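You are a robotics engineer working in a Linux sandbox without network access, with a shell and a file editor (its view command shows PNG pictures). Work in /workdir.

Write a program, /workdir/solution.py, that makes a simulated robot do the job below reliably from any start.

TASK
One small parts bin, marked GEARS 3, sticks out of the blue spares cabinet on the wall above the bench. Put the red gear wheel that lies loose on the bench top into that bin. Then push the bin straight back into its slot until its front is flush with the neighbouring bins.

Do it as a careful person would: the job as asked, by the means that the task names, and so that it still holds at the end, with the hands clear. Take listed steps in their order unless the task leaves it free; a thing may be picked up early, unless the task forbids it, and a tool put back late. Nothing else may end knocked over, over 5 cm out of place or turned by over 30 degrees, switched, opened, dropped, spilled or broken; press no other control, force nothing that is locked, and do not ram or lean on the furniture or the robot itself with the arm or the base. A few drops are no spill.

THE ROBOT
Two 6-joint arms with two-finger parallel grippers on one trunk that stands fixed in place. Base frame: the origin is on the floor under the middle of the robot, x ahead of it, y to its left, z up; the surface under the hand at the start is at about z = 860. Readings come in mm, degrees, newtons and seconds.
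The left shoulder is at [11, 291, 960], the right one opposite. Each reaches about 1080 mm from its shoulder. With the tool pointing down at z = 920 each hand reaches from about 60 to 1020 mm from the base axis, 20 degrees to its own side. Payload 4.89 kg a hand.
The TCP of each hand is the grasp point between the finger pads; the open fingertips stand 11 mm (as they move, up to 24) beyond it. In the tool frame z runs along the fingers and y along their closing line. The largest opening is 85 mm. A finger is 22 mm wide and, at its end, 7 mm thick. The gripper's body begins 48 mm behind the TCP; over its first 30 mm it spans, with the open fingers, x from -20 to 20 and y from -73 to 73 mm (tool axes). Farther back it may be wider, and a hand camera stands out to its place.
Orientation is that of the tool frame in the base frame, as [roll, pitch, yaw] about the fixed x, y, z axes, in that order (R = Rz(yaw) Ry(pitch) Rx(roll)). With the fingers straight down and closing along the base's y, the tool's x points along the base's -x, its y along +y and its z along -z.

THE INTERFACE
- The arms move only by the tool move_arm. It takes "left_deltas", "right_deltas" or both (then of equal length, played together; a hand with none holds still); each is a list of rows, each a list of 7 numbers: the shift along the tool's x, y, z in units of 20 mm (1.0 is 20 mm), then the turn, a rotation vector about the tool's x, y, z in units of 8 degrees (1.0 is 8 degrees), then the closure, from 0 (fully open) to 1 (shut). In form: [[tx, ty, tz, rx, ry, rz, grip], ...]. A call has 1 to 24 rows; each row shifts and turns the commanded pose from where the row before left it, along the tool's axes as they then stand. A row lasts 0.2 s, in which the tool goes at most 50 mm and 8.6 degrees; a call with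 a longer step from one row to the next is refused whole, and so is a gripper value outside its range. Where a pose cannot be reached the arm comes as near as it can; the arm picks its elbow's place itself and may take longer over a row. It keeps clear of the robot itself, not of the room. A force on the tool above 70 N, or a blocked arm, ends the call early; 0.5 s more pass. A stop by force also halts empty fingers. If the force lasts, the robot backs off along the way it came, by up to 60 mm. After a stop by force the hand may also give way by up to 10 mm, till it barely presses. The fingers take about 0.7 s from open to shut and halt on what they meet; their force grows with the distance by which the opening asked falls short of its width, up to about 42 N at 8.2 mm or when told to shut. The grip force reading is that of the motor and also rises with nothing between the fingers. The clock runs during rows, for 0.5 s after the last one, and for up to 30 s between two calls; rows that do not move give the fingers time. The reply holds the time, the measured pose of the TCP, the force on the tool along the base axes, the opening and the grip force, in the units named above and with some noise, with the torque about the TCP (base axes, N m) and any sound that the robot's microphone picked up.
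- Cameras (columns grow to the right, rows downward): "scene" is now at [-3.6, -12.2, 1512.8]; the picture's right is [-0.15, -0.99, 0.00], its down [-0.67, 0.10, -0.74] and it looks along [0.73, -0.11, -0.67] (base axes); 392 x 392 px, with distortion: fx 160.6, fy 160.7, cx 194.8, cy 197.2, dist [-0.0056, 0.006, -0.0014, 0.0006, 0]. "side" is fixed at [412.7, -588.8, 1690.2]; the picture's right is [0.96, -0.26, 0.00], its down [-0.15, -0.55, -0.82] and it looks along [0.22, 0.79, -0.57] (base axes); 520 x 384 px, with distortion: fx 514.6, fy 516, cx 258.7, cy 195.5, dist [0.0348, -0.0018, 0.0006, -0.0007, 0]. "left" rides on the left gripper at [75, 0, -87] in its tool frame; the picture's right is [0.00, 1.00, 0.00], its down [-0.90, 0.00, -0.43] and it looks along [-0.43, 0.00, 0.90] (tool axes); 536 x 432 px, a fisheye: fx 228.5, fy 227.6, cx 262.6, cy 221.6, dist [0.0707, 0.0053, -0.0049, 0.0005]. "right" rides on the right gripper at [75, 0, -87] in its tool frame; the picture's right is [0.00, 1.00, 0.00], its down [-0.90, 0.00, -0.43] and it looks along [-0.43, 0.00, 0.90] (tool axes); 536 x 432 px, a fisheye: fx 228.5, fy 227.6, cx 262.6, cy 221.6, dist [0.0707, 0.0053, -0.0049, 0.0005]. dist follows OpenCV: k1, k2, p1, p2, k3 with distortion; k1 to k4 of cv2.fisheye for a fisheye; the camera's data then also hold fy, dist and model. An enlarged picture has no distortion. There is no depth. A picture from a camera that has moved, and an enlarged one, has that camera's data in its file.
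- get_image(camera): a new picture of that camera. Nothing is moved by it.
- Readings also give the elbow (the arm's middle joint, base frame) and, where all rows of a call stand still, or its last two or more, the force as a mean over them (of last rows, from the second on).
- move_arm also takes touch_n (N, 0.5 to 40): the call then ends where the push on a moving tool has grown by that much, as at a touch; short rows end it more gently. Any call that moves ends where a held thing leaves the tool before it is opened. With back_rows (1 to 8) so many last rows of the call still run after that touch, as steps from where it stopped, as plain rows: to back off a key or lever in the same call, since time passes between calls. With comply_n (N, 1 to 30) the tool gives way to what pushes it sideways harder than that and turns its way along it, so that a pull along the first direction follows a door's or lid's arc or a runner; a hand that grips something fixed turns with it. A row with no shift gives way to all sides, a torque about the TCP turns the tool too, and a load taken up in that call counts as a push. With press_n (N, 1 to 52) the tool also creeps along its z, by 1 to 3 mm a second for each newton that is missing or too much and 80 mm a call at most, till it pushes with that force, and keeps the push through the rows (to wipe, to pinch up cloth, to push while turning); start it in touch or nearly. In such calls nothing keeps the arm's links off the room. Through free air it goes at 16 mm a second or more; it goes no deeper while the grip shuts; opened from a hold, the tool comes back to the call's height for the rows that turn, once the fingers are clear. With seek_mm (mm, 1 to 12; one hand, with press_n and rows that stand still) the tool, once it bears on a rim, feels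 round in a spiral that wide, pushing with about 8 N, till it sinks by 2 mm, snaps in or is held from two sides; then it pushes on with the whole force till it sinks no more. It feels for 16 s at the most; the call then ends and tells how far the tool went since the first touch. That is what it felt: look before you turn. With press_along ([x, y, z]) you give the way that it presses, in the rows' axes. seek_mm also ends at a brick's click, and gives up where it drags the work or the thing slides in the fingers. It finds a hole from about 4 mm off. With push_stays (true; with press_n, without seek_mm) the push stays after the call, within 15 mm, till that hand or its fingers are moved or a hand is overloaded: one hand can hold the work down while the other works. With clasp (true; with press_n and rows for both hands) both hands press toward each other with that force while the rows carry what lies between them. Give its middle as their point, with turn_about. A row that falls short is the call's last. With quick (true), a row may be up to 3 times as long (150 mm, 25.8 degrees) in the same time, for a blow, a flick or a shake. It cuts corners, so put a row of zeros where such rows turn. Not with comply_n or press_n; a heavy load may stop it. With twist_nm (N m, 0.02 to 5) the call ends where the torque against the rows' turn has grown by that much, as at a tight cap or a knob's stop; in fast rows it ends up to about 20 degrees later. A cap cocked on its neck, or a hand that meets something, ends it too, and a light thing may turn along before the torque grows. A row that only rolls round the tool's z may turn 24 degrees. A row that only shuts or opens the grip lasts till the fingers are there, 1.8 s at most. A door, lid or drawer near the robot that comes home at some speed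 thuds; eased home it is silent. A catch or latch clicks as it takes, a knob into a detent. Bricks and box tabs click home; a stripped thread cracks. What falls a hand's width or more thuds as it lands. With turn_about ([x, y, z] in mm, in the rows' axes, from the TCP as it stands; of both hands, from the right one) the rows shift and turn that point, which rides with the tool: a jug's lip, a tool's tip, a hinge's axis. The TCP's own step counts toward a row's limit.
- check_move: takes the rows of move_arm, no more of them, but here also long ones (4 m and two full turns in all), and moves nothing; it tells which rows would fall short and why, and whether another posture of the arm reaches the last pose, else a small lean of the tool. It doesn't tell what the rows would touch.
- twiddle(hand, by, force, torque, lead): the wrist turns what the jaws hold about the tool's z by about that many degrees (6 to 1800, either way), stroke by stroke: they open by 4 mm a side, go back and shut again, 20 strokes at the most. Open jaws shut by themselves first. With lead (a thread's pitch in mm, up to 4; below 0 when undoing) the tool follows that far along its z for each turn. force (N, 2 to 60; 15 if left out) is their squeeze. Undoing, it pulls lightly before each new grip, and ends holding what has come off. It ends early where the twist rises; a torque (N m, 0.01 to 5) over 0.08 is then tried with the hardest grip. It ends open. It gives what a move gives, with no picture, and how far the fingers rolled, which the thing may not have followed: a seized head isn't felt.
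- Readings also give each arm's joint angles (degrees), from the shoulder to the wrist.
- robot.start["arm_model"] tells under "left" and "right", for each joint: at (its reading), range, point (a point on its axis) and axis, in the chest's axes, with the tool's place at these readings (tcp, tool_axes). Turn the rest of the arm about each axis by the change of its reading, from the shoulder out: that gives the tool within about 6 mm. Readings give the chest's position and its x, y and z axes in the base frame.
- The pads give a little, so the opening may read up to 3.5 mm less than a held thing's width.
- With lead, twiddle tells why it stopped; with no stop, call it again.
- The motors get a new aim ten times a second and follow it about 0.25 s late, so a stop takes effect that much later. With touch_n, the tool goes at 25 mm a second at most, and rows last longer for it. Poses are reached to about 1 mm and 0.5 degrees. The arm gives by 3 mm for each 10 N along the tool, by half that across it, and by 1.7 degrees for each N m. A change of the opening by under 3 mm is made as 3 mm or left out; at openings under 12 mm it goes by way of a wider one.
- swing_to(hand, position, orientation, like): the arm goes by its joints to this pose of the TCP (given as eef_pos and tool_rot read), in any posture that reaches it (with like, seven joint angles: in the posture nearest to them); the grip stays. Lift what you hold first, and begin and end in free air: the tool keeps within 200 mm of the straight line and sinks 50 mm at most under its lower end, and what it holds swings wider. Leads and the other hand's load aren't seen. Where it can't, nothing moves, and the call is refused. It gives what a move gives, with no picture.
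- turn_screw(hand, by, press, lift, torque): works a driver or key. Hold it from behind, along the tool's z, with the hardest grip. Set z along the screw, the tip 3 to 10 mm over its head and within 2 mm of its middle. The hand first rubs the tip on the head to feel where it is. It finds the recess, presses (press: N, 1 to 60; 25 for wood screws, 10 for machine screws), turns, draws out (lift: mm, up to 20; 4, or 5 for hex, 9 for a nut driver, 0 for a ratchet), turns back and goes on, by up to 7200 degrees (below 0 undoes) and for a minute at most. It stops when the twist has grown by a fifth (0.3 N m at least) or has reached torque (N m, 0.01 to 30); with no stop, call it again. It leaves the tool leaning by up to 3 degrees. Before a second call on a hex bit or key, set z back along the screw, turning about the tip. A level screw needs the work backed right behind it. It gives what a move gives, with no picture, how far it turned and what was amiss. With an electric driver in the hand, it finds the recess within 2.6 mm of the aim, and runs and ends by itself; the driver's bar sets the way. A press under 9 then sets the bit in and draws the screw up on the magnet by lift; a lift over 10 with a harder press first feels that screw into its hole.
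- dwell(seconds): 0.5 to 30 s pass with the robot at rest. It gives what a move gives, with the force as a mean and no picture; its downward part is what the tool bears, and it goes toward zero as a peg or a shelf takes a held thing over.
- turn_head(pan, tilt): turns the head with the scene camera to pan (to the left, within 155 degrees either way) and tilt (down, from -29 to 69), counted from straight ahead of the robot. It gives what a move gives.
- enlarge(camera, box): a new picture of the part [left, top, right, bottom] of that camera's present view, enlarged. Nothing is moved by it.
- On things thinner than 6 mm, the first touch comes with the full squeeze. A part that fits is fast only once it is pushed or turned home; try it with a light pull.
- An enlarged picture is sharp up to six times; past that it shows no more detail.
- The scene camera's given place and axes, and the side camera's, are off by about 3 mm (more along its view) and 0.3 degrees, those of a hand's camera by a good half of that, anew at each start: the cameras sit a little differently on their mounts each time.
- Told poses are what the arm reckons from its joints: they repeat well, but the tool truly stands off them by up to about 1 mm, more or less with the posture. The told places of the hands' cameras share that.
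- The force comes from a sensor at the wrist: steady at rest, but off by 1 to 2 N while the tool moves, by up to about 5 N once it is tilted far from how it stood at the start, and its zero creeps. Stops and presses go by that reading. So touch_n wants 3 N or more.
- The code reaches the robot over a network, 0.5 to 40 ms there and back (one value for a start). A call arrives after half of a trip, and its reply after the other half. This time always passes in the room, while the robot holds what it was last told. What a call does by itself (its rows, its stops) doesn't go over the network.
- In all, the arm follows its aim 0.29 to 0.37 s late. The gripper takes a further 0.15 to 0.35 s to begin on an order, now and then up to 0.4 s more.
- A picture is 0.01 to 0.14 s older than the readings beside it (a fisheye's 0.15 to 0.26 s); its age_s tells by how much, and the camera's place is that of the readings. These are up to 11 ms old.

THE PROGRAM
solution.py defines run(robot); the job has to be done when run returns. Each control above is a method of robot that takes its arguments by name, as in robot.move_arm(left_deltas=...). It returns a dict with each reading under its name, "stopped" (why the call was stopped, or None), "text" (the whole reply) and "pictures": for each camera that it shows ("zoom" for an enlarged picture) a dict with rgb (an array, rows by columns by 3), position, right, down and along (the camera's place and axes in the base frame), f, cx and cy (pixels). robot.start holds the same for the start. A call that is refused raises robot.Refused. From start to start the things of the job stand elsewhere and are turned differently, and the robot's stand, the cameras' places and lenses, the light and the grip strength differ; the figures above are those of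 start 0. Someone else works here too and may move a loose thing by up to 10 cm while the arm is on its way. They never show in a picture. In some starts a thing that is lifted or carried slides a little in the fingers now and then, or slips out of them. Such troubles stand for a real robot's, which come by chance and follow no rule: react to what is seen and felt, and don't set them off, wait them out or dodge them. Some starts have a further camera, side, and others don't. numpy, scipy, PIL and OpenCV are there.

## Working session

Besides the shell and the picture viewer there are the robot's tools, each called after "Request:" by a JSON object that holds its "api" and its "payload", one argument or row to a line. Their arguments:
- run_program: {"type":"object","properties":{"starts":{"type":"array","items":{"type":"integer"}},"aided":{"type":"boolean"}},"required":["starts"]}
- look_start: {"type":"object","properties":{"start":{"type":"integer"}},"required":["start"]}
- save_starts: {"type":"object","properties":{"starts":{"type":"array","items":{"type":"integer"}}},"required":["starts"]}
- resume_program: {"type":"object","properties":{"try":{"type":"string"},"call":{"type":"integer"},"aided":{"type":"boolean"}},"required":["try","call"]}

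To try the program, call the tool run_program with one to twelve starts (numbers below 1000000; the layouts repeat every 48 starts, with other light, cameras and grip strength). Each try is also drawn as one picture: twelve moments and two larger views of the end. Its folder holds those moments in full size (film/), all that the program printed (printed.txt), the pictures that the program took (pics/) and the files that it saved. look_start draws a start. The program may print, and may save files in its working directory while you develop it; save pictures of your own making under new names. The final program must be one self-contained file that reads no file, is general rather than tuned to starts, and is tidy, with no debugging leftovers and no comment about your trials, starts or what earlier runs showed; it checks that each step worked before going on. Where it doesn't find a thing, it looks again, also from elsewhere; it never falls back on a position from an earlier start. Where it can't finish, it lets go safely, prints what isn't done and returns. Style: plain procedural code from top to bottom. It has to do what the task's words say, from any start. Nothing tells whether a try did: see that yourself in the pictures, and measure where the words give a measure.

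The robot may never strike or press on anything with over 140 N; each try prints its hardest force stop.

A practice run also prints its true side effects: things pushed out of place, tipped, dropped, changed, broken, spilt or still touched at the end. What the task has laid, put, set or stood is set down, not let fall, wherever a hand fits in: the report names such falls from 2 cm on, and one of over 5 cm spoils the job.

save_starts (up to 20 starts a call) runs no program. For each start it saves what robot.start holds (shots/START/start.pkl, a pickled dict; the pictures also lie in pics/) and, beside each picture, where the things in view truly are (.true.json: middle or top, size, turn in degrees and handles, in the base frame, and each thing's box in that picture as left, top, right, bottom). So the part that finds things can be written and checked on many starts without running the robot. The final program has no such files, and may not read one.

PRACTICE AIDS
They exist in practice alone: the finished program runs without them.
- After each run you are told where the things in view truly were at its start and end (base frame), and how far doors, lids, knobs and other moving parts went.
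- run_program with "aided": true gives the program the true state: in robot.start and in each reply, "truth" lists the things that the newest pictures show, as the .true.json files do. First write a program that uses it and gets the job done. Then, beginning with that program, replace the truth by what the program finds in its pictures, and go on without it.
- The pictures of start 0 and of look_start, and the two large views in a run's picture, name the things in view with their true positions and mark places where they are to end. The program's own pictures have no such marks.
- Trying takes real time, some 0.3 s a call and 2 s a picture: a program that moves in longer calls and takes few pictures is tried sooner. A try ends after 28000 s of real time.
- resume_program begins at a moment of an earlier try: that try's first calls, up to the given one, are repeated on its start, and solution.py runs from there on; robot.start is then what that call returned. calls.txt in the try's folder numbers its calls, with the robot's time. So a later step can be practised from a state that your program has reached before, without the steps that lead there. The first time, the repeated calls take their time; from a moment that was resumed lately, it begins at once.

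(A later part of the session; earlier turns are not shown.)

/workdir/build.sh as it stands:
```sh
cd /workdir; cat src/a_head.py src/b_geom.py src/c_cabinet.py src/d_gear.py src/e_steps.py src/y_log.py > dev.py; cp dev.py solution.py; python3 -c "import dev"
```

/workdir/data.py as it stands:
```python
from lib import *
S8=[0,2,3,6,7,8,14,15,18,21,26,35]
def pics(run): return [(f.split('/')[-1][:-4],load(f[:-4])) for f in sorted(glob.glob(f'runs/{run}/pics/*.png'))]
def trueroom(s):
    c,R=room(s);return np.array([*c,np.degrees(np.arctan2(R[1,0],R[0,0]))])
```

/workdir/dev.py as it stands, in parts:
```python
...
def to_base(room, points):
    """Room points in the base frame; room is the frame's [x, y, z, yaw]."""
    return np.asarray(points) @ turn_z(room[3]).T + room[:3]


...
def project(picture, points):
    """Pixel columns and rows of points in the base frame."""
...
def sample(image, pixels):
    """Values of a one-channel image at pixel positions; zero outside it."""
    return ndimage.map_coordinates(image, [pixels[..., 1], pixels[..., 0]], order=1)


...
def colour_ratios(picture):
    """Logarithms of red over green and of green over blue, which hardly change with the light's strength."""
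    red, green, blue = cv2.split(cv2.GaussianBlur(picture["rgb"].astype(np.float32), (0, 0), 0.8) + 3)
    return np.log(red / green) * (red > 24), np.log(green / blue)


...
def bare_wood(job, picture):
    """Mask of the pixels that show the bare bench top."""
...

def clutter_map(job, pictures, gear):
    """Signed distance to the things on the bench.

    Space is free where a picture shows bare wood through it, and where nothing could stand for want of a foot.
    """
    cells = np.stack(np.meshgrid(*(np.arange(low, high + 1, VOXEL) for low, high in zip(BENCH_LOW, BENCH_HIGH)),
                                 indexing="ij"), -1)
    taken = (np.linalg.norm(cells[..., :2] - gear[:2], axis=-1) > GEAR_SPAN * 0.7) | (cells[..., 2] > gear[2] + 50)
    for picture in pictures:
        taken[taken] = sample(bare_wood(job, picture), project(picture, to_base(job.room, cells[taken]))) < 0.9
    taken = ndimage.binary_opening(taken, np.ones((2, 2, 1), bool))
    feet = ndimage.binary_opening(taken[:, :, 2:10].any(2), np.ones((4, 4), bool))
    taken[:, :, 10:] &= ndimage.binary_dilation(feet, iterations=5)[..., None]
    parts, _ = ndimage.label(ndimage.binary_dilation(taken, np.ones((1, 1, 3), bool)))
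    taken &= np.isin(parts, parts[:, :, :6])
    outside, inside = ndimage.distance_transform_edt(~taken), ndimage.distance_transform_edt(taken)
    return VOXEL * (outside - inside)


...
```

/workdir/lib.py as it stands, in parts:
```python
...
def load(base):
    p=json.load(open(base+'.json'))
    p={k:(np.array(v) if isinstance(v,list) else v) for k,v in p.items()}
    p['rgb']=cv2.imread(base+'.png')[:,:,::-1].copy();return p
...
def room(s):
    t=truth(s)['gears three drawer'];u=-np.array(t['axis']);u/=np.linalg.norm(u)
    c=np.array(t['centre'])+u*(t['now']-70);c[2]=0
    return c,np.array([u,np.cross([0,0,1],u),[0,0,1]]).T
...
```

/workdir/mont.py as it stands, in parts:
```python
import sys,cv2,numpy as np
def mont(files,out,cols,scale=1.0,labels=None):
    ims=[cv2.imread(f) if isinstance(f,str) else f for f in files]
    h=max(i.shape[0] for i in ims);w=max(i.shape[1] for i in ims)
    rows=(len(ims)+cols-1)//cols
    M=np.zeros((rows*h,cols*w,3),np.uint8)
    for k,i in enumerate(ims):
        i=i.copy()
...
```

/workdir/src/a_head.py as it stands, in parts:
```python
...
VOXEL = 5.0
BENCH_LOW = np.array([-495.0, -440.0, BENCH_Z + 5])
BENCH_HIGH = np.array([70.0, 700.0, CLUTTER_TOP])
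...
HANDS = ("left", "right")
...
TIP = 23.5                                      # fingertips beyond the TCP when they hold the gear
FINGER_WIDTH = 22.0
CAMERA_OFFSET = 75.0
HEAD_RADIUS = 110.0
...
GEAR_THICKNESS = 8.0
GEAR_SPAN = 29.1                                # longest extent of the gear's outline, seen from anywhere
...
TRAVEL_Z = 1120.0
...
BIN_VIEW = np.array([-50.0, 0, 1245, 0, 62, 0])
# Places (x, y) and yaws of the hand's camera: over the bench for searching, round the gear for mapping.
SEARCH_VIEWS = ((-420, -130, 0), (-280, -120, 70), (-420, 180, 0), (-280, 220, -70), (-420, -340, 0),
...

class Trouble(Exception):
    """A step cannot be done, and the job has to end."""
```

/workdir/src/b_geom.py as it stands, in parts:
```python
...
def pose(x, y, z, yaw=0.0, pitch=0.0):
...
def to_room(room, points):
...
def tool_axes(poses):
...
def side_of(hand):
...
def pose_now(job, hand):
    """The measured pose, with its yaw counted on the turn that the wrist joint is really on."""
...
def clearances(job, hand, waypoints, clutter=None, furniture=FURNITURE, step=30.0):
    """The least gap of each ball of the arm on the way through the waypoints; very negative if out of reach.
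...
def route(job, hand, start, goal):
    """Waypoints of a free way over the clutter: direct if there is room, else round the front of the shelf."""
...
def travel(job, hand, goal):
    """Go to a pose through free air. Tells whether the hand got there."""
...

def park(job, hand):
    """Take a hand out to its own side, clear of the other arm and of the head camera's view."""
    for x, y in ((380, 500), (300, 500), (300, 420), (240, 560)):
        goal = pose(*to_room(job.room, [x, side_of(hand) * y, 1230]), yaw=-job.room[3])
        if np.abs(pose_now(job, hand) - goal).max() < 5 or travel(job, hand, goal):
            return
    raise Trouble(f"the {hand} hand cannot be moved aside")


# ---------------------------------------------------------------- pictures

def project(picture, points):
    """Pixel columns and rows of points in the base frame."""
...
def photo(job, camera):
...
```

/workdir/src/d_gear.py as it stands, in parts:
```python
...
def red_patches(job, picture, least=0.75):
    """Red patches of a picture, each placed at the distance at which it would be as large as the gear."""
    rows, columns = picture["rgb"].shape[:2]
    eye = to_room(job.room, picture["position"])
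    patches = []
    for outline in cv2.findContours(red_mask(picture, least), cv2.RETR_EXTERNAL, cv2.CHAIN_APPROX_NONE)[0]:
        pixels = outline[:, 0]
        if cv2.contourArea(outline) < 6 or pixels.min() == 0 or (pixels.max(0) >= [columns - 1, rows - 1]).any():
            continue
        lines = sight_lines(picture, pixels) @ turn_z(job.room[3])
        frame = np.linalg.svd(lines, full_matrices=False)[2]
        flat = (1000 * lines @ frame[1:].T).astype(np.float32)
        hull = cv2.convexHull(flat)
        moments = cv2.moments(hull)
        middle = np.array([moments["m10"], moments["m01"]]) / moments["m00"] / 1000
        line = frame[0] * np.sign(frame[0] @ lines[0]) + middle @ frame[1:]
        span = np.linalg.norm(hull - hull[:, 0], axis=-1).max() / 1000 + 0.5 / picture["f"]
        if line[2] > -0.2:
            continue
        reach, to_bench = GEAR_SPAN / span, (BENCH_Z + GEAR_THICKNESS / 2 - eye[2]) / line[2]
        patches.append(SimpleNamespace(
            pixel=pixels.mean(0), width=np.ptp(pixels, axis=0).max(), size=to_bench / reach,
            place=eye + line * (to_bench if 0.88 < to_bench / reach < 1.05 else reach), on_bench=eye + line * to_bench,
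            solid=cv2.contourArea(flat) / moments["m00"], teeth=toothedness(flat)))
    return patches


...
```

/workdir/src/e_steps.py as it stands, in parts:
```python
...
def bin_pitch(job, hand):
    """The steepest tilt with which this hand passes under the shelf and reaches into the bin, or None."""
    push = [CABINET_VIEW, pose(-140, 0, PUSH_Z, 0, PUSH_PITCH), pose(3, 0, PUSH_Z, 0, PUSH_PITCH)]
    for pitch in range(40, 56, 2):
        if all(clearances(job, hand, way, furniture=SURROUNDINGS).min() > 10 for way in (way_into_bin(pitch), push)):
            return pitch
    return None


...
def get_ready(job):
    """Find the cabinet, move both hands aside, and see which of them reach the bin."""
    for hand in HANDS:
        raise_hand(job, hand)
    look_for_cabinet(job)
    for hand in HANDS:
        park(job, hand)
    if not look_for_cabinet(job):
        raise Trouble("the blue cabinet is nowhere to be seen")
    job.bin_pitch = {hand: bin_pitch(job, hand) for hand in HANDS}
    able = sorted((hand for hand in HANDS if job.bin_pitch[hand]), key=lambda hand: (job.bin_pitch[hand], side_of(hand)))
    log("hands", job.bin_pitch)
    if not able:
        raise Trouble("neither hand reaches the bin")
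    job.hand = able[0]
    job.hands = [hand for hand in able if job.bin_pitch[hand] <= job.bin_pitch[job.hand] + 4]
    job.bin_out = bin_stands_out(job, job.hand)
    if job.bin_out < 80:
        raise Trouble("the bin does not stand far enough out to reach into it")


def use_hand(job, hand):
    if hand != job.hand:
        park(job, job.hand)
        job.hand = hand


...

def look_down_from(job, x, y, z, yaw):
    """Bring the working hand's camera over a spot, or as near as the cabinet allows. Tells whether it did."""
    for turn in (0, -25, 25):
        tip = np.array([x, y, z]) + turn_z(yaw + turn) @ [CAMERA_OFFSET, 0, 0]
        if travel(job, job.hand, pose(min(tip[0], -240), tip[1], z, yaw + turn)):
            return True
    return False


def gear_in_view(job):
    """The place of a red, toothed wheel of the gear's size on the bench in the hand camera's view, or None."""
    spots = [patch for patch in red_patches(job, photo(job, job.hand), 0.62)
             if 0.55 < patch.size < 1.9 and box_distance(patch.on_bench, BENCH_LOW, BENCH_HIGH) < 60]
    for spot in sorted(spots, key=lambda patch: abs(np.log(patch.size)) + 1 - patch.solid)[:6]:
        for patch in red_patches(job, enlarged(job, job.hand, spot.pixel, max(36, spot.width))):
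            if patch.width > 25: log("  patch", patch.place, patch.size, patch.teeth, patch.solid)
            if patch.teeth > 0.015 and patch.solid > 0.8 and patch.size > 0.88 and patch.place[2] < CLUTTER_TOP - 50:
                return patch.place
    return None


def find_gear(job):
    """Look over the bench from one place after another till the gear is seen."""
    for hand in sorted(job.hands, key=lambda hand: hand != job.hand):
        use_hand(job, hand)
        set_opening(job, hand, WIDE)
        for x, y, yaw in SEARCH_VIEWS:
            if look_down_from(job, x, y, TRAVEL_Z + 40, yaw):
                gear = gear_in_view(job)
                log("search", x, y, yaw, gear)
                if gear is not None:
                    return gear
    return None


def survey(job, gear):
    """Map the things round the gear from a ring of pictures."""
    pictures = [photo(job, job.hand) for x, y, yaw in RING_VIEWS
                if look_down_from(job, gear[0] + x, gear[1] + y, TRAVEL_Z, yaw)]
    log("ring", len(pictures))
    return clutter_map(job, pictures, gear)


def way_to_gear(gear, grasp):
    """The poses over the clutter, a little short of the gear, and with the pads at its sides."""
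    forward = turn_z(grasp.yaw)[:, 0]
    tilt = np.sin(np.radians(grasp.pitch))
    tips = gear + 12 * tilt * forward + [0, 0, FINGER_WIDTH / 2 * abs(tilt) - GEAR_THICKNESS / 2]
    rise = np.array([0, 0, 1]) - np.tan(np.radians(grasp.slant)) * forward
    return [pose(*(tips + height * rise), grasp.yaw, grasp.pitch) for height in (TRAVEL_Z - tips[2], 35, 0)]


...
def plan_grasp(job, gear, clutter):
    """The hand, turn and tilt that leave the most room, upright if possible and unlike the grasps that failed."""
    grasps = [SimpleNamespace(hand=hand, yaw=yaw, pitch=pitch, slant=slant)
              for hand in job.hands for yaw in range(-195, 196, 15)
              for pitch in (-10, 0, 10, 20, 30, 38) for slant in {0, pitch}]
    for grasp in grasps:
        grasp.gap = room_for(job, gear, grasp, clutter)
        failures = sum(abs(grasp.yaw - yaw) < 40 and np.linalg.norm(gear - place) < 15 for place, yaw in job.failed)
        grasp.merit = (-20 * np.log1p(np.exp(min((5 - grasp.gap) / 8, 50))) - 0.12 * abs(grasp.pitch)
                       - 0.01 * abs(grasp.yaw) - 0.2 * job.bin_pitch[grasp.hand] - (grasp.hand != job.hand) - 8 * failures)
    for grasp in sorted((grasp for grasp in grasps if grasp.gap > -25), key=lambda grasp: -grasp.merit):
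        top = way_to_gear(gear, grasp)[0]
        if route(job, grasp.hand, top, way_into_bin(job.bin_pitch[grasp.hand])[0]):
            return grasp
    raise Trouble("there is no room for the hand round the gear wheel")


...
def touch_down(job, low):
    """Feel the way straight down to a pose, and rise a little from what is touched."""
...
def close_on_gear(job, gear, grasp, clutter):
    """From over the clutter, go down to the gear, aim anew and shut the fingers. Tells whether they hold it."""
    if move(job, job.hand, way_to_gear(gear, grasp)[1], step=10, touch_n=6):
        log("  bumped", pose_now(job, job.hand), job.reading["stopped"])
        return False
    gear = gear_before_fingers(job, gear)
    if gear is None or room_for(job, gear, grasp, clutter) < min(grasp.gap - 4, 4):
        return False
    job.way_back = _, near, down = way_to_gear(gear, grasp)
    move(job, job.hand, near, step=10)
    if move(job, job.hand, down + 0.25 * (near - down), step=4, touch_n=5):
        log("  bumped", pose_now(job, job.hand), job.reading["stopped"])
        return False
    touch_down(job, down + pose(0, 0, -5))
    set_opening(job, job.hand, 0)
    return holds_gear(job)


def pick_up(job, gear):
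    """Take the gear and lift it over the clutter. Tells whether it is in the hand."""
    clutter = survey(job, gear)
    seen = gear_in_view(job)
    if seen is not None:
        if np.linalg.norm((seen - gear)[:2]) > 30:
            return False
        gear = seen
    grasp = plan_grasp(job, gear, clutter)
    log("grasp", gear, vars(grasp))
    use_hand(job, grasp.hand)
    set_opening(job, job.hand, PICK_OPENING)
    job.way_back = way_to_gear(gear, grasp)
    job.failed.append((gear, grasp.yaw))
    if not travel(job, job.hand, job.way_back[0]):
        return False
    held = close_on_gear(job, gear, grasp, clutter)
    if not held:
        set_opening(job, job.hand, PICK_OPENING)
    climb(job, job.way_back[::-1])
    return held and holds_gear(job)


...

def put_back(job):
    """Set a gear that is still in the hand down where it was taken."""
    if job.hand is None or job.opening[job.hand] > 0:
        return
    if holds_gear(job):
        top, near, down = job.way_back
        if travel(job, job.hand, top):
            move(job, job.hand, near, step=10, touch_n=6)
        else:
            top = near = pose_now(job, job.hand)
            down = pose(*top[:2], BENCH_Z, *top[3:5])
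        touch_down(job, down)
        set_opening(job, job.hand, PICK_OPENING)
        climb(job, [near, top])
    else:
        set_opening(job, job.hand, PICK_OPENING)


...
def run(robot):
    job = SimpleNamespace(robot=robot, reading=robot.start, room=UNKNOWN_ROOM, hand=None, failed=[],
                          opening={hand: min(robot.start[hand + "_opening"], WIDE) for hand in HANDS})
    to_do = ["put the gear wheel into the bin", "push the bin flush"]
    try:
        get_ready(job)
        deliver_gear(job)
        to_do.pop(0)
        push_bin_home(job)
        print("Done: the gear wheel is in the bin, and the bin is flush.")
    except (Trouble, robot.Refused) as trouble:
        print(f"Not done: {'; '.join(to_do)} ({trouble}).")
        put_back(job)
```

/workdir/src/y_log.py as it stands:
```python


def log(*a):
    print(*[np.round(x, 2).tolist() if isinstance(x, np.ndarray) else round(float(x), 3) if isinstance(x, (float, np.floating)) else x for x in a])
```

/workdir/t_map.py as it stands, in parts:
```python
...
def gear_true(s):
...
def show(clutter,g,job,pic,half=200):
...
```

View /workdir/runs/009_start18/film.png

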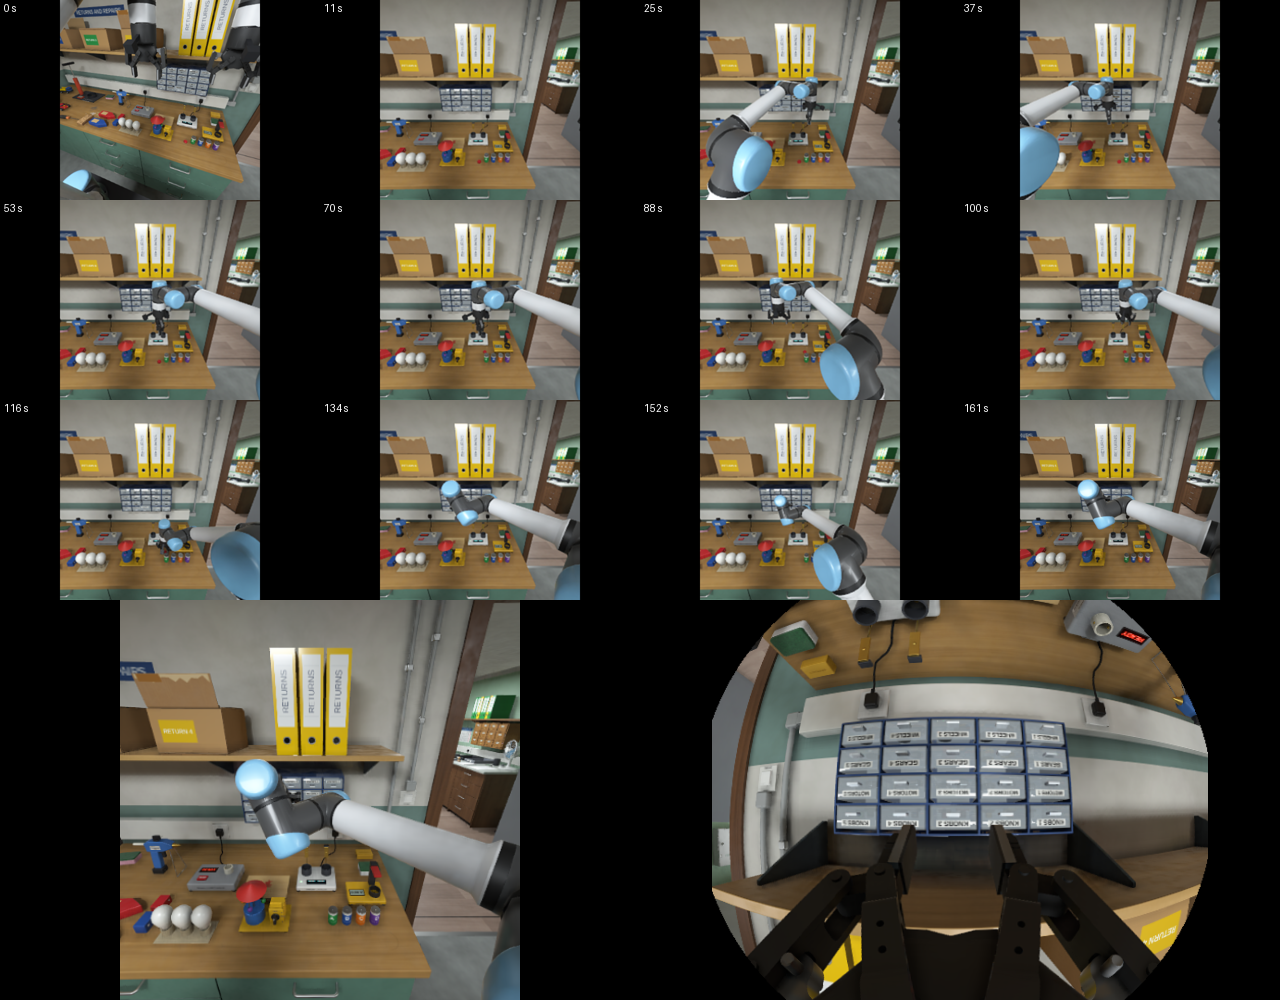

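```bash
cd /workdir; ls runs/009_start18 runs/009_start18/film; ls runs/009_start18/pics | grep png | tr '\n' ' '; tail -16 runs/009_start18/calls.txt | cut -c1-220; ls runs/009_start0/pics | grep png | tr '\n' ' '
```

```text
runs/009_start18:
calls.txt
film
film.png
pics
printed.txt
solution.py

runs/009_start18/film:
00_0s.png
01_11s.png
02_25s.png
03_37s.png
04_53s.png
05_70s.png
06_88s.png
07_100s.png
08_116s.png
09_134s.png
10_152s.png
11_161s.png
000_left.png 000_right.png 000_scene.png 000_side.png 002_zoom.png 008_zoom.png 011_left.png 012_zoom.png 013_zoom.png 016_left.png 017_zoom.png 020_left.png 022_left.png 025_left.png 027_left.png 030_left.png 032_left.png 033_left.png 034_zoom.png 043_right.png 044_zoom.png 051_right.png 052_zoom.png 054_right.png 057_right.png 059_right.png 062_right.png 064_right.png 067_right.png 068_right.png 069_zoom.png 076_right.png 077_zoom.png 084_right.png 088_right.png 090_right.png 096_right.png 108_right.png 109_zoom.png 110_zoom.png 73 131.6 s move_arm
74 133.8 s move_arm
75 135.6 s move_arm
76 138.0 s move_arm
77 138.1 s get_image
78 139.7 s move_arm
79 142.5 s move_arm
80 144.5 s move_arm
81 151.6 s move_arm
82 152.4 s move_arm
83 155.7 s move_arm
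84 158.5 s move_arm
85 160.8 s move_arm
86 160.8 s get_image
87 160.8 s enlarge
88 161.0 s enlarge
000_left.png 000_right.png 000_scene.png 000_side.png 002_zoom.png 008_zoom.png 011_right.png 012_zoom.png 013_zoom.png 016_right.png 017_zoom.png 020_right.png 022_right.png 025_right.png 027_right.png 030_right.png 031_right.png 032_zoom.png 039_right.png 040_zoom.png 054_right.png 055_zoom.png 058_right.png 060_right.png 063_right.png 065_right.png 068_right.png 069_right.png 070_zoom.png 076_right.png 077_zoom.png 091_right.png 092_zoom.png 094_right.png 097_right.png 099_right.png 101_right.png 104_right.png 105_right.png 106_zoom.png 112_right.png 113_zoom.png 120_right.png 123_right.png 126_right.png 140_right.png 150_right.png 151_zoom.png 152_zoom.png 
```

```bash
cd /workdir; python3 -c "
from lib import *
f=[sorted(glob.glob(f'runs/009_start{s}/pics/*zoom.png'))[-1] for s in (18,5)]+['runs/009_start18/pics/096_right.png','runs/009_start0/pics/039_right.png','runs/009_start0/pics/120_right.png','runs/009_start0/pics/020_right.png']
mont(f,'my/re3.png',3,1,[x[9:] for x in f])
"
```

```text
(no output)
```

View /workdir/my/re3.png

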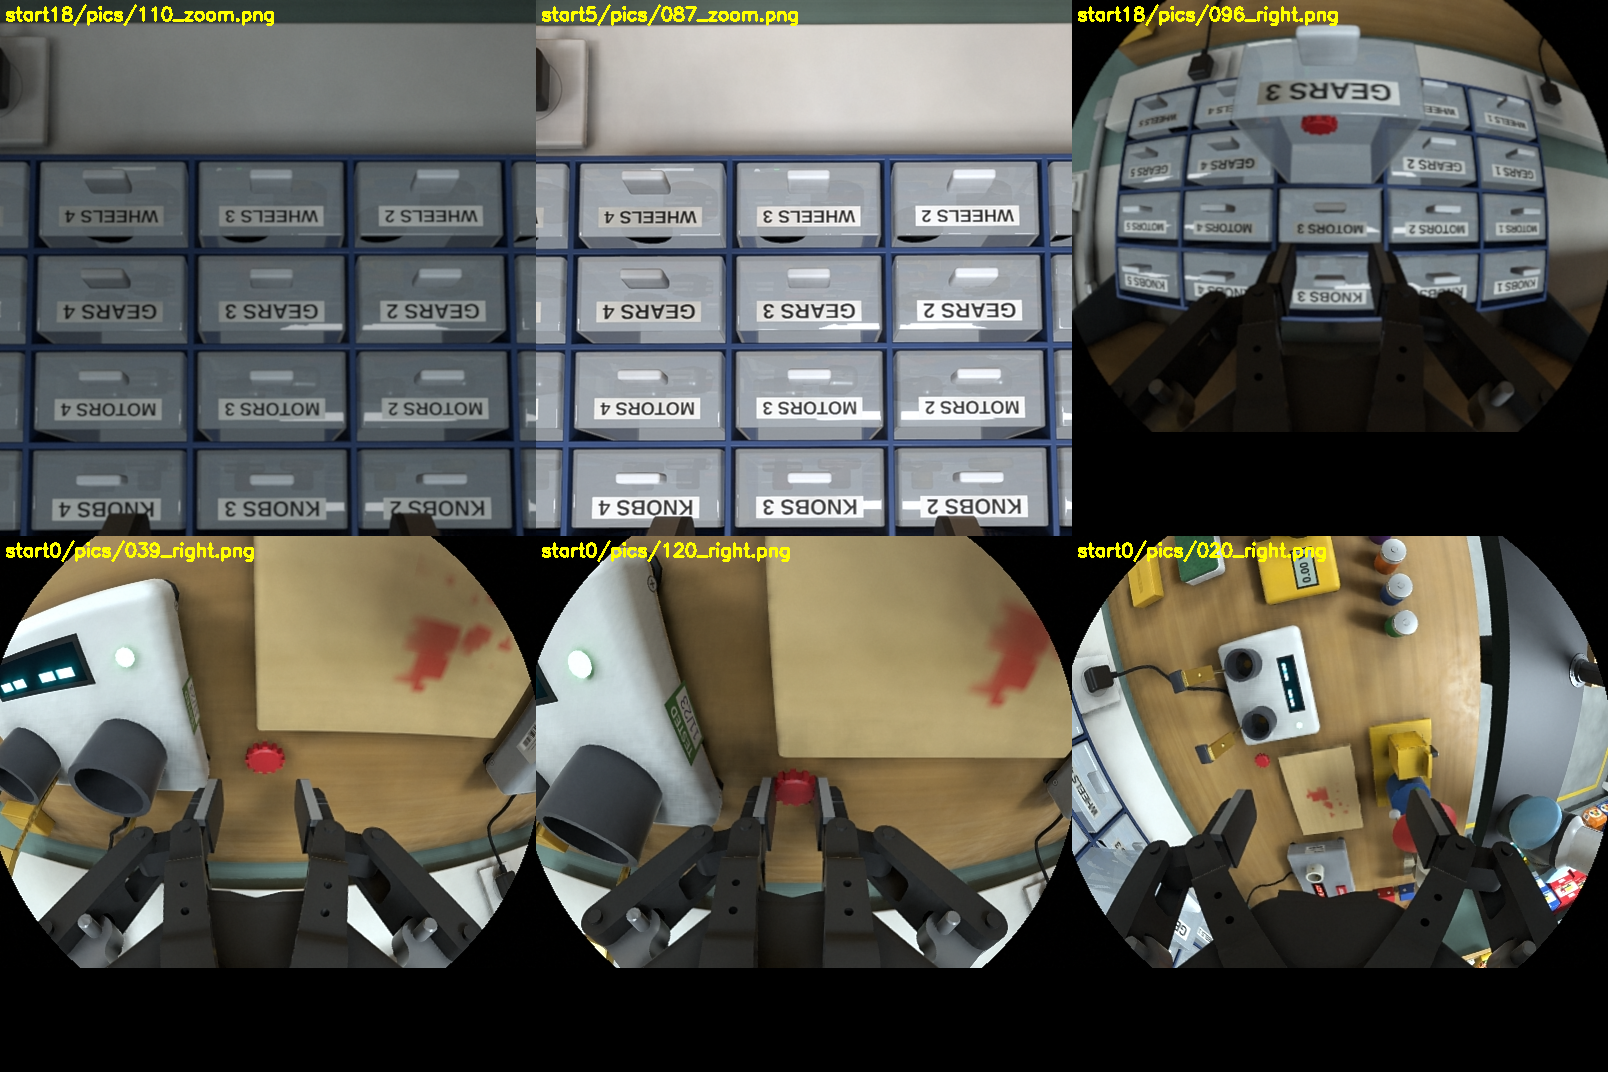

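```bash
cd /workdir; cat > t_col.py <<'E'
from data import *
import dev
from types import SimpleNamespace
for s in (0,14,15,18,26,35):
    P=pics(f'008_start{s}');job=SimpleNamespace(room=trueroom(s))
    z=[i for i,(n,p) in enumerate(P) if 'zoom' in n]
    out=[]
    for n,p in P[z[5]+1:z[6]]:
        r,y=dev.colour_ratios(p)
        X,Y=np.mgrid[-495:70:15,-440:700:15];px=dev.project(p,dev.to_base(job.room,np.stack([X,Y,860+0*X],-1)))
        a,b=dev.sample(r,px),dev.sample(y,px);w=(a>0.12)&(a<0.55)&(b>0.25)&(b<0.85);ma,mb=np.median(a[w]),np.median(b[w])
        X,Y=np.mgrid[-245:-135:5,25:185:5];px=dev.project(p,dev.to_base(job.room,np.stack([X,Y,862+0*X],-1)))
        a,b=dev.sample(r,px),dev.sample(y,px);w=(b>0.2)&(b<0.8)&(a<0.4)
        X,Y=np.mgrid[-200:-170:5,-160:-40:5];px=dev.project(p,dev.to_base(job.room,np.stack([X,Y,890+0*X],-1)))
        c,d=dev.sample(r,px),dev.sample(y,px)
        out.append('w %.2f %.2f lid %.2f %.2f(%.2f..%.2f) wh %.2f %.2f'%(ma,mb,np.median(a[w])-ma,np.median(b[w])-mb,*np.percentile(b[w]-mb,[10,90]),np.median(c)-ma,np.median(d)-mb))
    print(s,*out[::2],sep=' | ')
E
python3 t_col.py; grep -n "" runs/009_start0/calls.txt | sed -n 14,34p | tr '\n' ';'
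```

```text
0 | w 0.23 0.45 lid -0.07 -0.08(-0.10..-0.07) wh -0.26 -0.48 | w 0.23 0.46 lid -0.05 -0.09(-0.11..-0.07) wh -0.26 -0.48 | w 0.23 0.45 lid -0.06 -0.09(-0.10..-0.07) wh -0.27 -0.47
14 | w 0.29 0.47 lid -0.06 -0.08(-0.10..-0.05) wh -0.29 -0.46 | w 0.28 0.49 lid -0.05 -0.11(-0.13..-0.07) wh -0.32 -0.48 | w 0.29 0.47 lid -0.06 -0.08(-0.11..-0.06) wh -0.29 -0.46
15 | w 0.26 0.44 lid -0.06 -0.09(-0.10..-0.07) wh -0.26 -0.46 | w 0.26 0.45 lid -0.08 -0.10(-0.11..-0.09) wh -0.26 -0.44 | w 0.26 0.44 lid -0.07 -0.09(-0.11..-0.08) wh -0.27 -0.45
18 | w 0.24 0.45 lid -0.06 -0.07(-0.08..-0.06) wh -0.28 -0.46 | w 0.24 0.47 lid -0.07 -0.10(-0.18..-0.09) wh -0.29 -0.47 | w 0.24 0.45 lid -0.06 -0.08(-0.10..-0.06) wh -0.26 -0.46
26 | w 0.21 0.46 lid -0.05 -0.07(-0.10..-0.06) wh -0.23 -0.45 | w 0.22 0.47 lid -0.06 -0.09(-0.13..0.05) wh -0.27 -0.46 | w 0.22 0.46 lid -0.06 -0.08(-0.10..-0.06) wh -0.25 -0.46
35 | w 0.24 0.48 lid -0.06 -0.08(-0.10..-0.06) wh -0.27 -0.48 | w 0.24 0.49 lid -0.07 -0.09(-0.12..-0.07) wh -0.28 -0.49 | w 0.24 0.49 lid -0.06 -0.09(-0.11..-0.06) wh -0.26 -0.49
14:14 21.8 s enlarge;15:15 25.2 s move_arm;16:16 25.2 s get_image;17:17 28.7 s move_arm;18:18 28.7 s get_image;19:19 31.0 s move_arm;20:20 31.0 s get_image;21:21 34.5 s move_arm;22:22 34.5 s get_image;23:23 37.9 s move_arm;24:24 37.9 s get_image;25:25 38.8 s get_image;26:26 38.8 s enlarge;27:27 42.0 s move_arm;28:28 43.7 s move_arm;29:29 53.7 s move_arm;30:30 54.7 s move_arm;31:31 54.7 s get_image;32:32 54.7 s enlarge;33:33 56.0 s move_arm;34:34 58.5 s move_arm;
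```

```bash
cd /workdir; sed -i 's/(redness > -0.06) \& (redness < 0.2) \& (yellowness > -0.12)/(redness > -0.1) \& (redness < 0.2) \& (yellowness > -0.14)/' src/d_gear.py; grep -n "redness > -0" src/d_gear.py; cat src/a_head.py src/b_geom.py src/c_cabinet.py src/d_gear.py src/e_steps.py src/y_log.py > dev.py; python3 t_map.py >/dev/null; python3 t_plan.py | head -11; python3 - <<'E'
from data import *
import dev
from types import SimpleNamespace
from t_map import *
ims=[]
for s in (0,15):
    P=pics(f'008_start{s}');job=SimpleNamespace(room=trueroom(s))
    z=[i for i,(n,p) in enumerate(P) if 'zoom' in n]
    for n,p in P[z[5]+1:z[6]][::3]:
        m=dev.bare_wood(job,p)>0;im=p['rgb'][:,:,::-1].copy();im[m]=im[m]*0.6+np.array([100,0,100]);ims.append(im)
    ims.append(show(np.load(f'my/clutter{s}.npy'),gear_true(s),job,None))
mont(ims,'my/masks2.png',3,0.9)
E
```

```text
64:    mask = ((redness > -0.1) & (redness < 0.2) & (yellowness > -0.14) & (yellowness < 0.17)).astype(np.uint8)
0 {'left': 40, 'right': 40} [-92.  15. 864.] right -30 30 30 3.0 -28.4 5.2 1 0.7
2 {'left': 40, 'right': 40} [-345. -234.  864.] left -180 10 0 15.1 -17.0 18.5 19 0.7
6 {'left': 40, 'right': 40} [-470. -102.  864.] right 0 0 0 28.3 -9.1 29.7 17 0.9
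7 {'left': 40, 'right': None} [-342. -238.  864.] left 0 0 0 22.4 -10.2 24.4 19 0.4
8 {'left': 50, 'right': 42} [-364. -175.  864.] right -30 0 0 35.6 -9.1 36.7 19 0.7
14 {'left': 40, 'right': 42} [-427.   41.  864.] left 0 20 20 17.8 -15.1 20.7 1 0.8
15 {'left': 40, 'right': 40} [-294.   55.  864.] right 150 20 0 7.0 -23.5 9.5 1 0.8
18 {'left': 40, 'right': 42} [-357. -119.  864.] right -75 0 0 15.8 -13.8 17.7 10 0.8
21 {'left': 40, 'right': 40} [-493. -236.  864.] right 0 0 0 45.2 -8.1 47.3 17 0.8
26 {'left': 40, 'right': 40} [-444.   79.  864.] left 0 10 10 31.7 -10.9 33.5 17 0.8
35 {'left': 40, 'right': 40} [-248.  -52.  864.] right 0 30 30 14.5 -16.9 18.7 9 0.8
```

View /workdir/my/masks2.png

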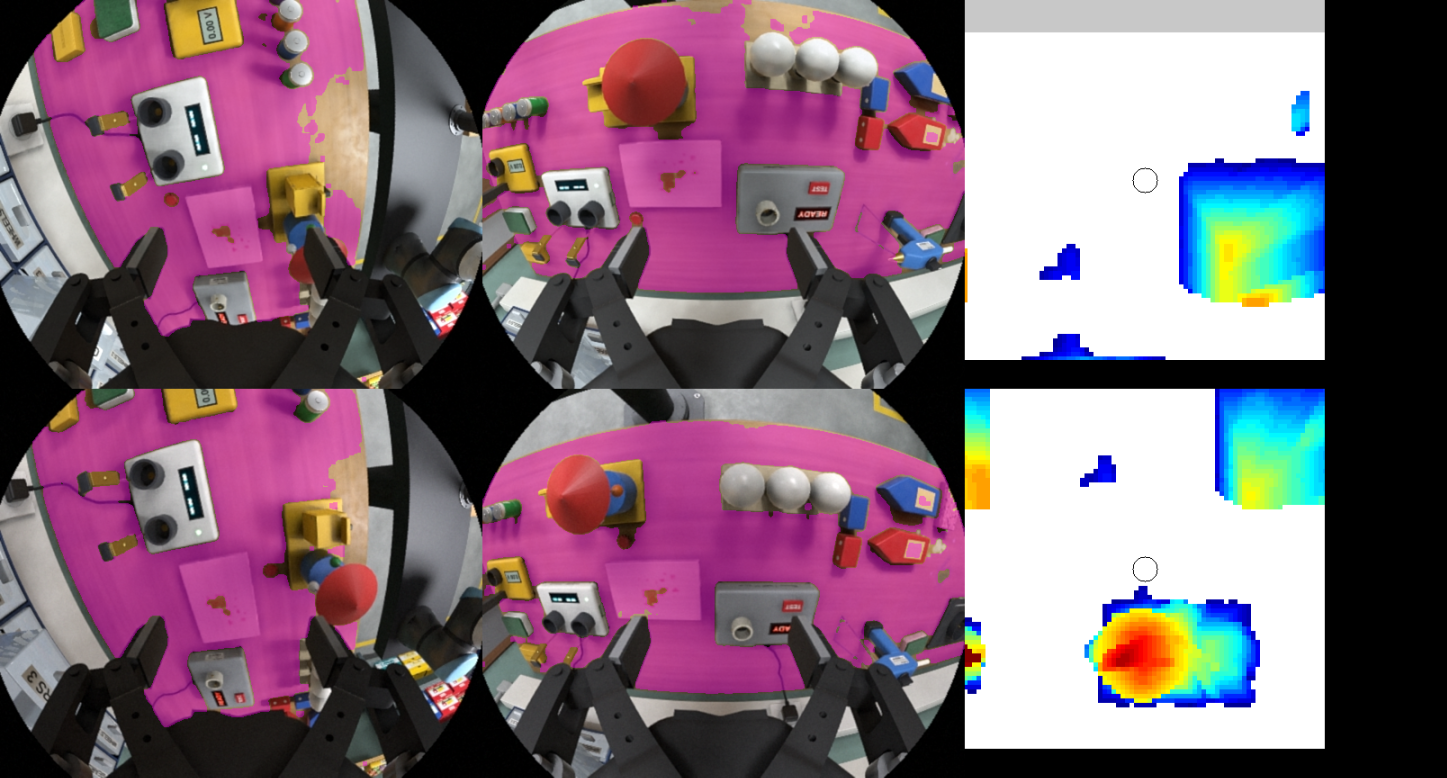

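```bash
cd /workdir; python3 - <<'E'
d=open('src/d_gear.py').read()
i=d.index('def clutter_map')
d=d[:i]+'''def silhouette(picture, points):
    """Mask of the pixels that voxels at these points of the base frame would cover."""
    mask = np.zeros(picture["rgb"].shape[:2], np.float32)
    columns, rows = np.clip(project(picture, points).round(), 0, np.array(mask.shape[::-1]) - 1).astype(int).T
    mask[rows, columns] = 1
    return cv2.dilate(mask, np.ones((5, 5), np.uint8))


def clutter_map(job, pictures, gear):
    """Signed distance to the things on the bench.

    Space is free where any picture shows bare wood through it. Of the rest, that counts as taken which rises
    from the bench, or which in several pictures hides wood that nothing else would hide.
    """
    cells = np.stack(np.meshgrid(*(np.arange(low, high + 1, VOXEL) for low, high in zip(BENCH_LOW, BENCH_HIGH)),
                                 indexing="ij"), -1)
    unseen = (np.linalg.norm(cells[..., :2] - gear[:2], axis=-1) > GEAR_SPAN * 0.7) | (cells[..., 2] > gear[2] + 50)
    cells = to_base(job.room, cells)
    woods = [bare_wood(job, picture) for picture in pictures]
    for picture, wood in zip(pictures, woods):
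        unseen[unseen] = sample(wood, project(picture, cells[unseen])) < 0.9

    taken = ndimage.binary_opening(unseen, np.ones((2, 2, 1), bool))
    feet = ndimage.binary_opening(taken[:, :, 2:10].any(2), np.ones((4, 4), bool))
    taken[:, :, 10:] &= ndimage.binary_dilation(feet, iterations=5)[..., None]
    parts, _ = ndimage.label(taken)
    taken &= np.isin(parts, parts[:, :, :8])

    aloft = unseen & ~taken
    votes = 0
    for picture in pictures:
        due_wood = silhouette(picture, cells[:, :, 0].reshape(-1, 3)) * (1 - silhouette(picture, cells[taken]))
        votes += sample(due_wood * np.max(woods, 0), project(picture, cells[aloft]))
    taken[aloft] = votes > 0.45 * len(pictures)
    return VOXEL * (ndimage.distance_transform_edt(~taken) - ndimage.distance_transform_edt(taken))
'''
open('src/d_gear.py','w').write(d)
E
cat src/a_head.py src/b_geom.py src/c_cabinet.py src/d_gear.py src/e_steps.py src/y_log.py > dev.py; python3 t_map.py | tr '\n' ';'; python3 t_plan.py | head -11
```

```text
0 6 1.12;2 6 0.91;6 5 0.93;7 6 0.99;8 6 0.92;14 6 0.85;15 6 0.93;18 6 0.84;21 6 0.91;26 6 0.84;35 5 0.8;0 {'left': 40, 'right': 40} [-92.  15. 864.] right -30 30 30 2.4 -29.3 5.2 1 0.7
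2 {'left': 40, 'right': 40} [-345. -234.  864.] left -180 10 0 15.0 -17.0 18.5 19 0.8
6 {'left': 40, 'right': 40} [-470. -102.  864.] right 0 0 0 28.3 -9.1 29.7 17 0.8
7 {'left': 40, 'right': None} [-342. -238.  864.] left -45 0 0 15.4 -13.3 17.0 0 0.4
8 {'left': 50, 'right': 42} [-364. -175.  864.] right -30 0 0 35.6 -9.1 36.7 19 0.7
14 {'left': 40, 'right': 42} [-427.   41.  864.] left 0 20 20 17.8 -15.1 20.7 1 0.8
15 {'left': 40, 'right': 40} [-294.   55.  864.] right 150 20 0 7.0 -23.5 9.5 1 0.8
18 {'left': 40, 'right': 42} [-357. -119.  864.] right -45 30 30 9.6 -21.4 10.4 1 0.8
21 {'left': 40, 'right': 40} [-493. -236.  864.] right 0 0 0 43.9 -8.2 47.3 17 0.8
26 {'left': 40, 'right': 40} [-444.   79.  864.] left 0 10 10 31.7 -10.9 33.5 17 0.9
35 {'left': 40, 'right': 40} [-248.  -52.  864.] right 0 30 30 14.0 -17.2 18.7 9 0.8
```

View /workdir/my/maps2.png

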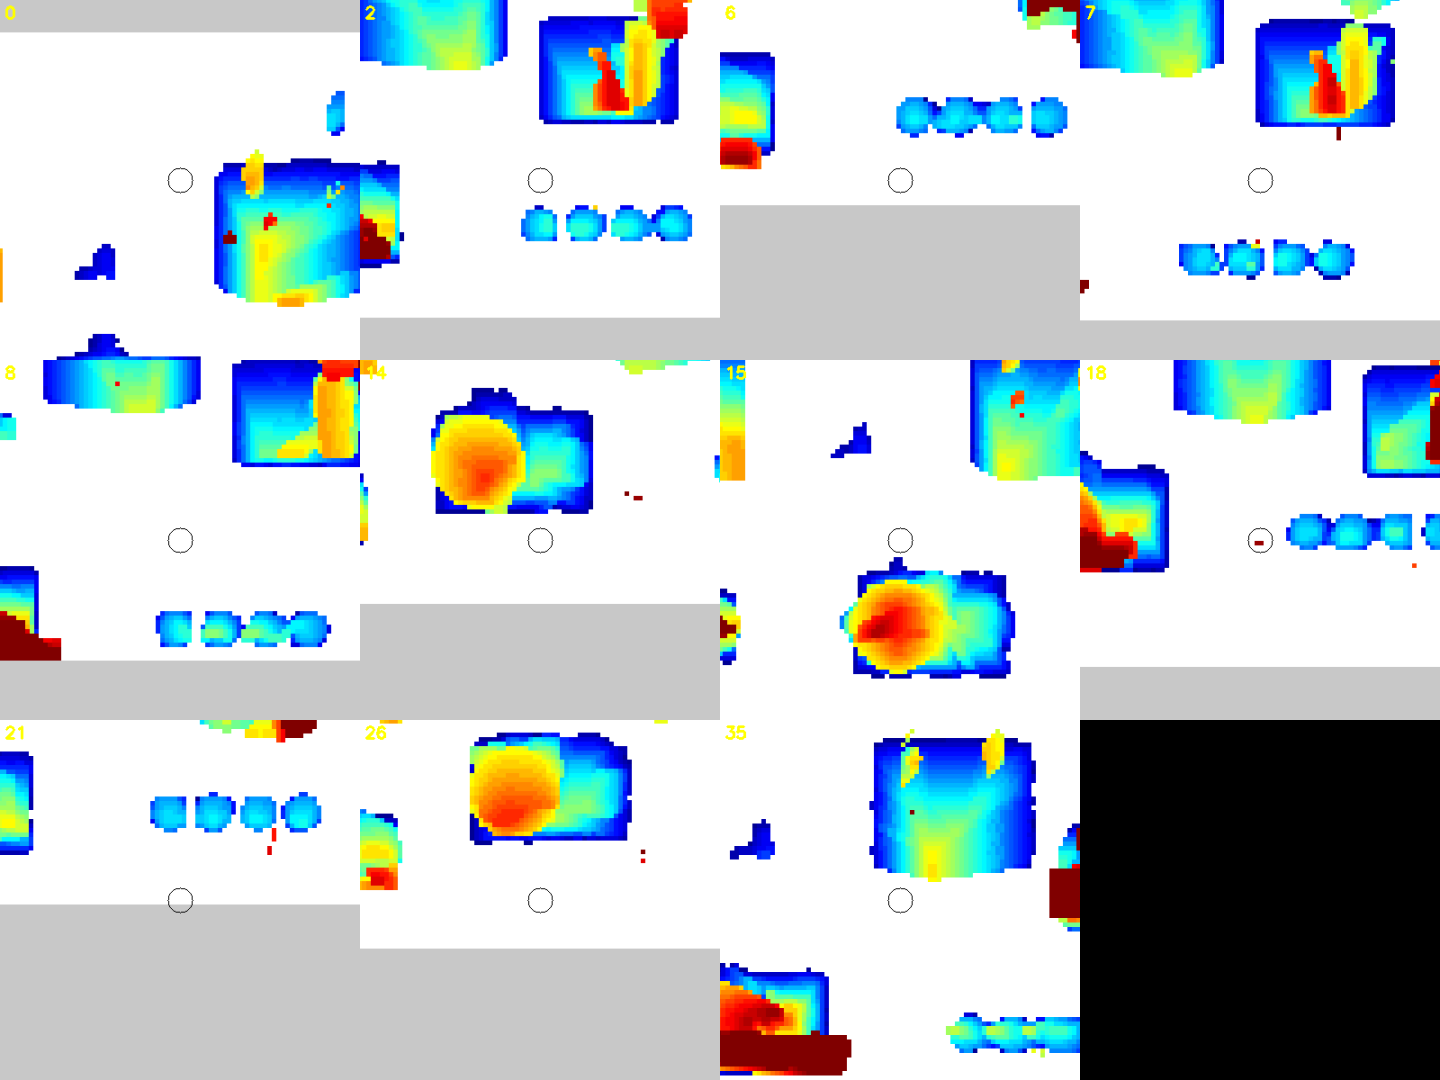

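```bash
cd /workdir; python3 - <<'E'
def sub(t,a,b):
    assert t.count(a)==1,(t.count(a),a)
    return t.replace(a,b)
def between(t,a,b,new):
    i=t.index(a);j=t.index(b,i);return t[:i]+new+t[j:]
d=open('src/d_gear.py').read()
d=sub(d,"""    taken[aloft] = votes > 0.45 * len(pictures)
""","""    taken[aloft] = votes > 0.45 * len(pictures)
    parts, _ = ndimage.label(taken)
    taken &= np.bincount(parts.ravel())[parts] >= 15
""")
d=sub(d,"0.88 < to_bench / reach < 1.05","0.88 < to_bench / reach < 1.025")
open('src/d_gear.py','w').write(d)

a=open('src/a_head.py').read()
a=sub(a,"CAMERA_OFFSET = 75.0","CAMERA_FROM_TIPS = np.array([75.0, 0.0, -87.0 - TIP])")
a=between(a,"# Places (x, y) and yaws","\n\nclass Trouble",'''# Views (x, y, yaw, pitch) of the hand's camera: over the bench for searching, and round the gear for mapping.
SEARCH_VIEWS = ((-420, -130, 0, 0), (-260, -120, 70, 0), (-420, 180, 0, 0), (-260, 220, -70, 0), (-420, -340, 0, 0),
                (-260, -340, 70, 0), (-560, 0, 0, 0), (-300, 20, 0, 35), (-300, -250, 0, 35), (-420, 420, 0, 0))
INNER_RING = ((130, -150, 80, 0), (-80, -180, 0, 0), (-190, 0, 0, 0), (-80, 180, 0, 0), (130, 150, -80, 0), (0, 0, 0, 0))
OUTER_RING = ((0, -270, 75, 30), (-200, -170, 35, 30), (-200, 170, -35, 30), (0, 270, -75, 30))
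''')
open('src/a_head.py','w').write(a)

b=open('src/b_geom.py').read()
b=between(b,"def park(","\n\n# ---------------------------------------------------------------- pictures",'''def park(job, hand):
    """Take a hand out to its own side, clear of the other arm and of the head camera's view. Tells whether it did."""
    goals = (pose(*to_room(job.room, [x, side_of(hand) * y, 1230]), yaw=-job.room[3])
             for x, y in ((380, 500), (300, 500), (300, 420), (240, 560)))
    return any(travel(job, hand, goal) for goal in goals)
''')
open('src/b_geom.py','w').write(b)

e=open('src/e_steps.py').read()
e=sub(e,"""    for hand in HANDS:
        park(job, hand)
""","""    if not all(park(job, hand) for hand in HANDS):
        raise Trouble("the hands cannot be moved aside")
""")
e=sub(e,"""    if hand != job.hand:
        park(job, job.hand)
        job.hand = hand
""","""    if hand != job.hand and not park(job, job.hand):
        raise Trouble(f"the {job.hand} hand cannot be moved aside")
    job.hand = hand
""")
e=between(e,"def look_down_from","def gear_in_view",'''def look_from(job, x, y, yaw, pitch):
    """Bring the working hand's camera over a spot, or as near to it as there is room. Tells whether it did."""
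    start, wanted = pose_now(job, job.hand), pose(x, y, TRAVEL_Z, yaw, pitch)
    wanted[:2] -= (tool_axes(wanted) @ CAMERA_FROM_TIPS)[:2]
    for nudge in sorted(np.mgrid[-300:101:50, -100:101:50].reshape(2, -1).T, key=np.linalg.norm):
        goal = wanted + pose(*nudge, 0)
        if clearances(job, job.hand, [goal, goal]).min() > 20 and route(job, job.hand, start, goal):
            log("   view", goal, nudge)
            return travel(job, job.hand, goal)
    return False


''')
e=sub(e,"""        for x, y, yaw in SEARCH_VIEWS:
            if look_down_from(job, x, y, TRAVEL_Z + 40, yaw):
                gear = gear_in_view(job)
                log("search", x, y, yaw, gear)""","""        for view in SEARCH_VIEWS:
            if look_from(job, *view):
                gear = gear_in_view(job)
                log("search", view, gear)""")
e=between(e,"def survey(","def way_to_gear",'''def ring_pictures(job, gear, ring):
    return [photo(job, job.hand) for x, y, *angles in ring if look_from(job, gear[0] + x, gear[1] + y, *angles)]


''')
e=sub(e,"""    raise Trouble("there is no room for the hand round the gear wheel")
""","""    return None
""")
e=between(e,"    clutter = survey(job, gear)","    use_hand(job, grasp.hand)",'''    pictures = ring_pictures(job, gear, INNER_RING)
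    seen = gear_in_view(job)
    if seen is not None:
        if np.linalg.norm((seen - gear)[:2]) > 30:
            return False
        gear = seen
    clutter = clutter_map(job, pictures, gear)
    grasp = plan_grasp(job, gear, clutter)
    if grasp is None or grasp.gap < 10:
        log("first", grasp and vars(grasp))
        clutter = clutter_map(job, pictures + ring_pictures(job, gear, OUTER_RING), gear)
        grasp = plan_grasp(job, gear, clutter)
    np.save(f"clutter{len(job.failed)}.npy", clutter < 0)
    if grasp is None:
        raise Trouble("there is no room for the hand round the gear wheel")
    log("grasp", gear, vars(grasp))
''')
e=sub(e,"""    touch_down(job, down + pose(0, 0, -5))
""","""    touch_down(job, down + pose(0, 0, -5))
    if pose_now(job, job.hand)[2] > down[2] + GEAR_THICKNESS - 3:
        return False
""")
e=sub(e,"""        put_back(job)
'''""" if False else """({trouble}).")
        put_back(job)
""","""({trouble}).")
        put_back(job)
    if job.hand:
        park(job, job.hand)
""")
open('src/e_steps.py','w').write(e)
open('src/y_log.py','w').write('''

def fmt(x):
    if isinstance(x, np.ndarray): return "[" + " ".join("%.1f" % v for v in x) + "]"
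    if isinstance(x, (float, np.floating)): return "%.3g" % x
    if isinstance(x, dict): return " ".join(fmt(v) for v in x.values())
    return str(x)[:75]


def log(*a):
    line = " ".join(fmt(x) for x in a)
    open("log.txt", "a").write(line + "\\n")
    if not a[0].startswith(" ") and a[0] not in ("head", "fine", "hands") or "stopped" in a[0] or "bumped" in a[0] or "left the tool" in line:
        print(line)
''')
E
sh build.sh
```

```text
(no output)
```

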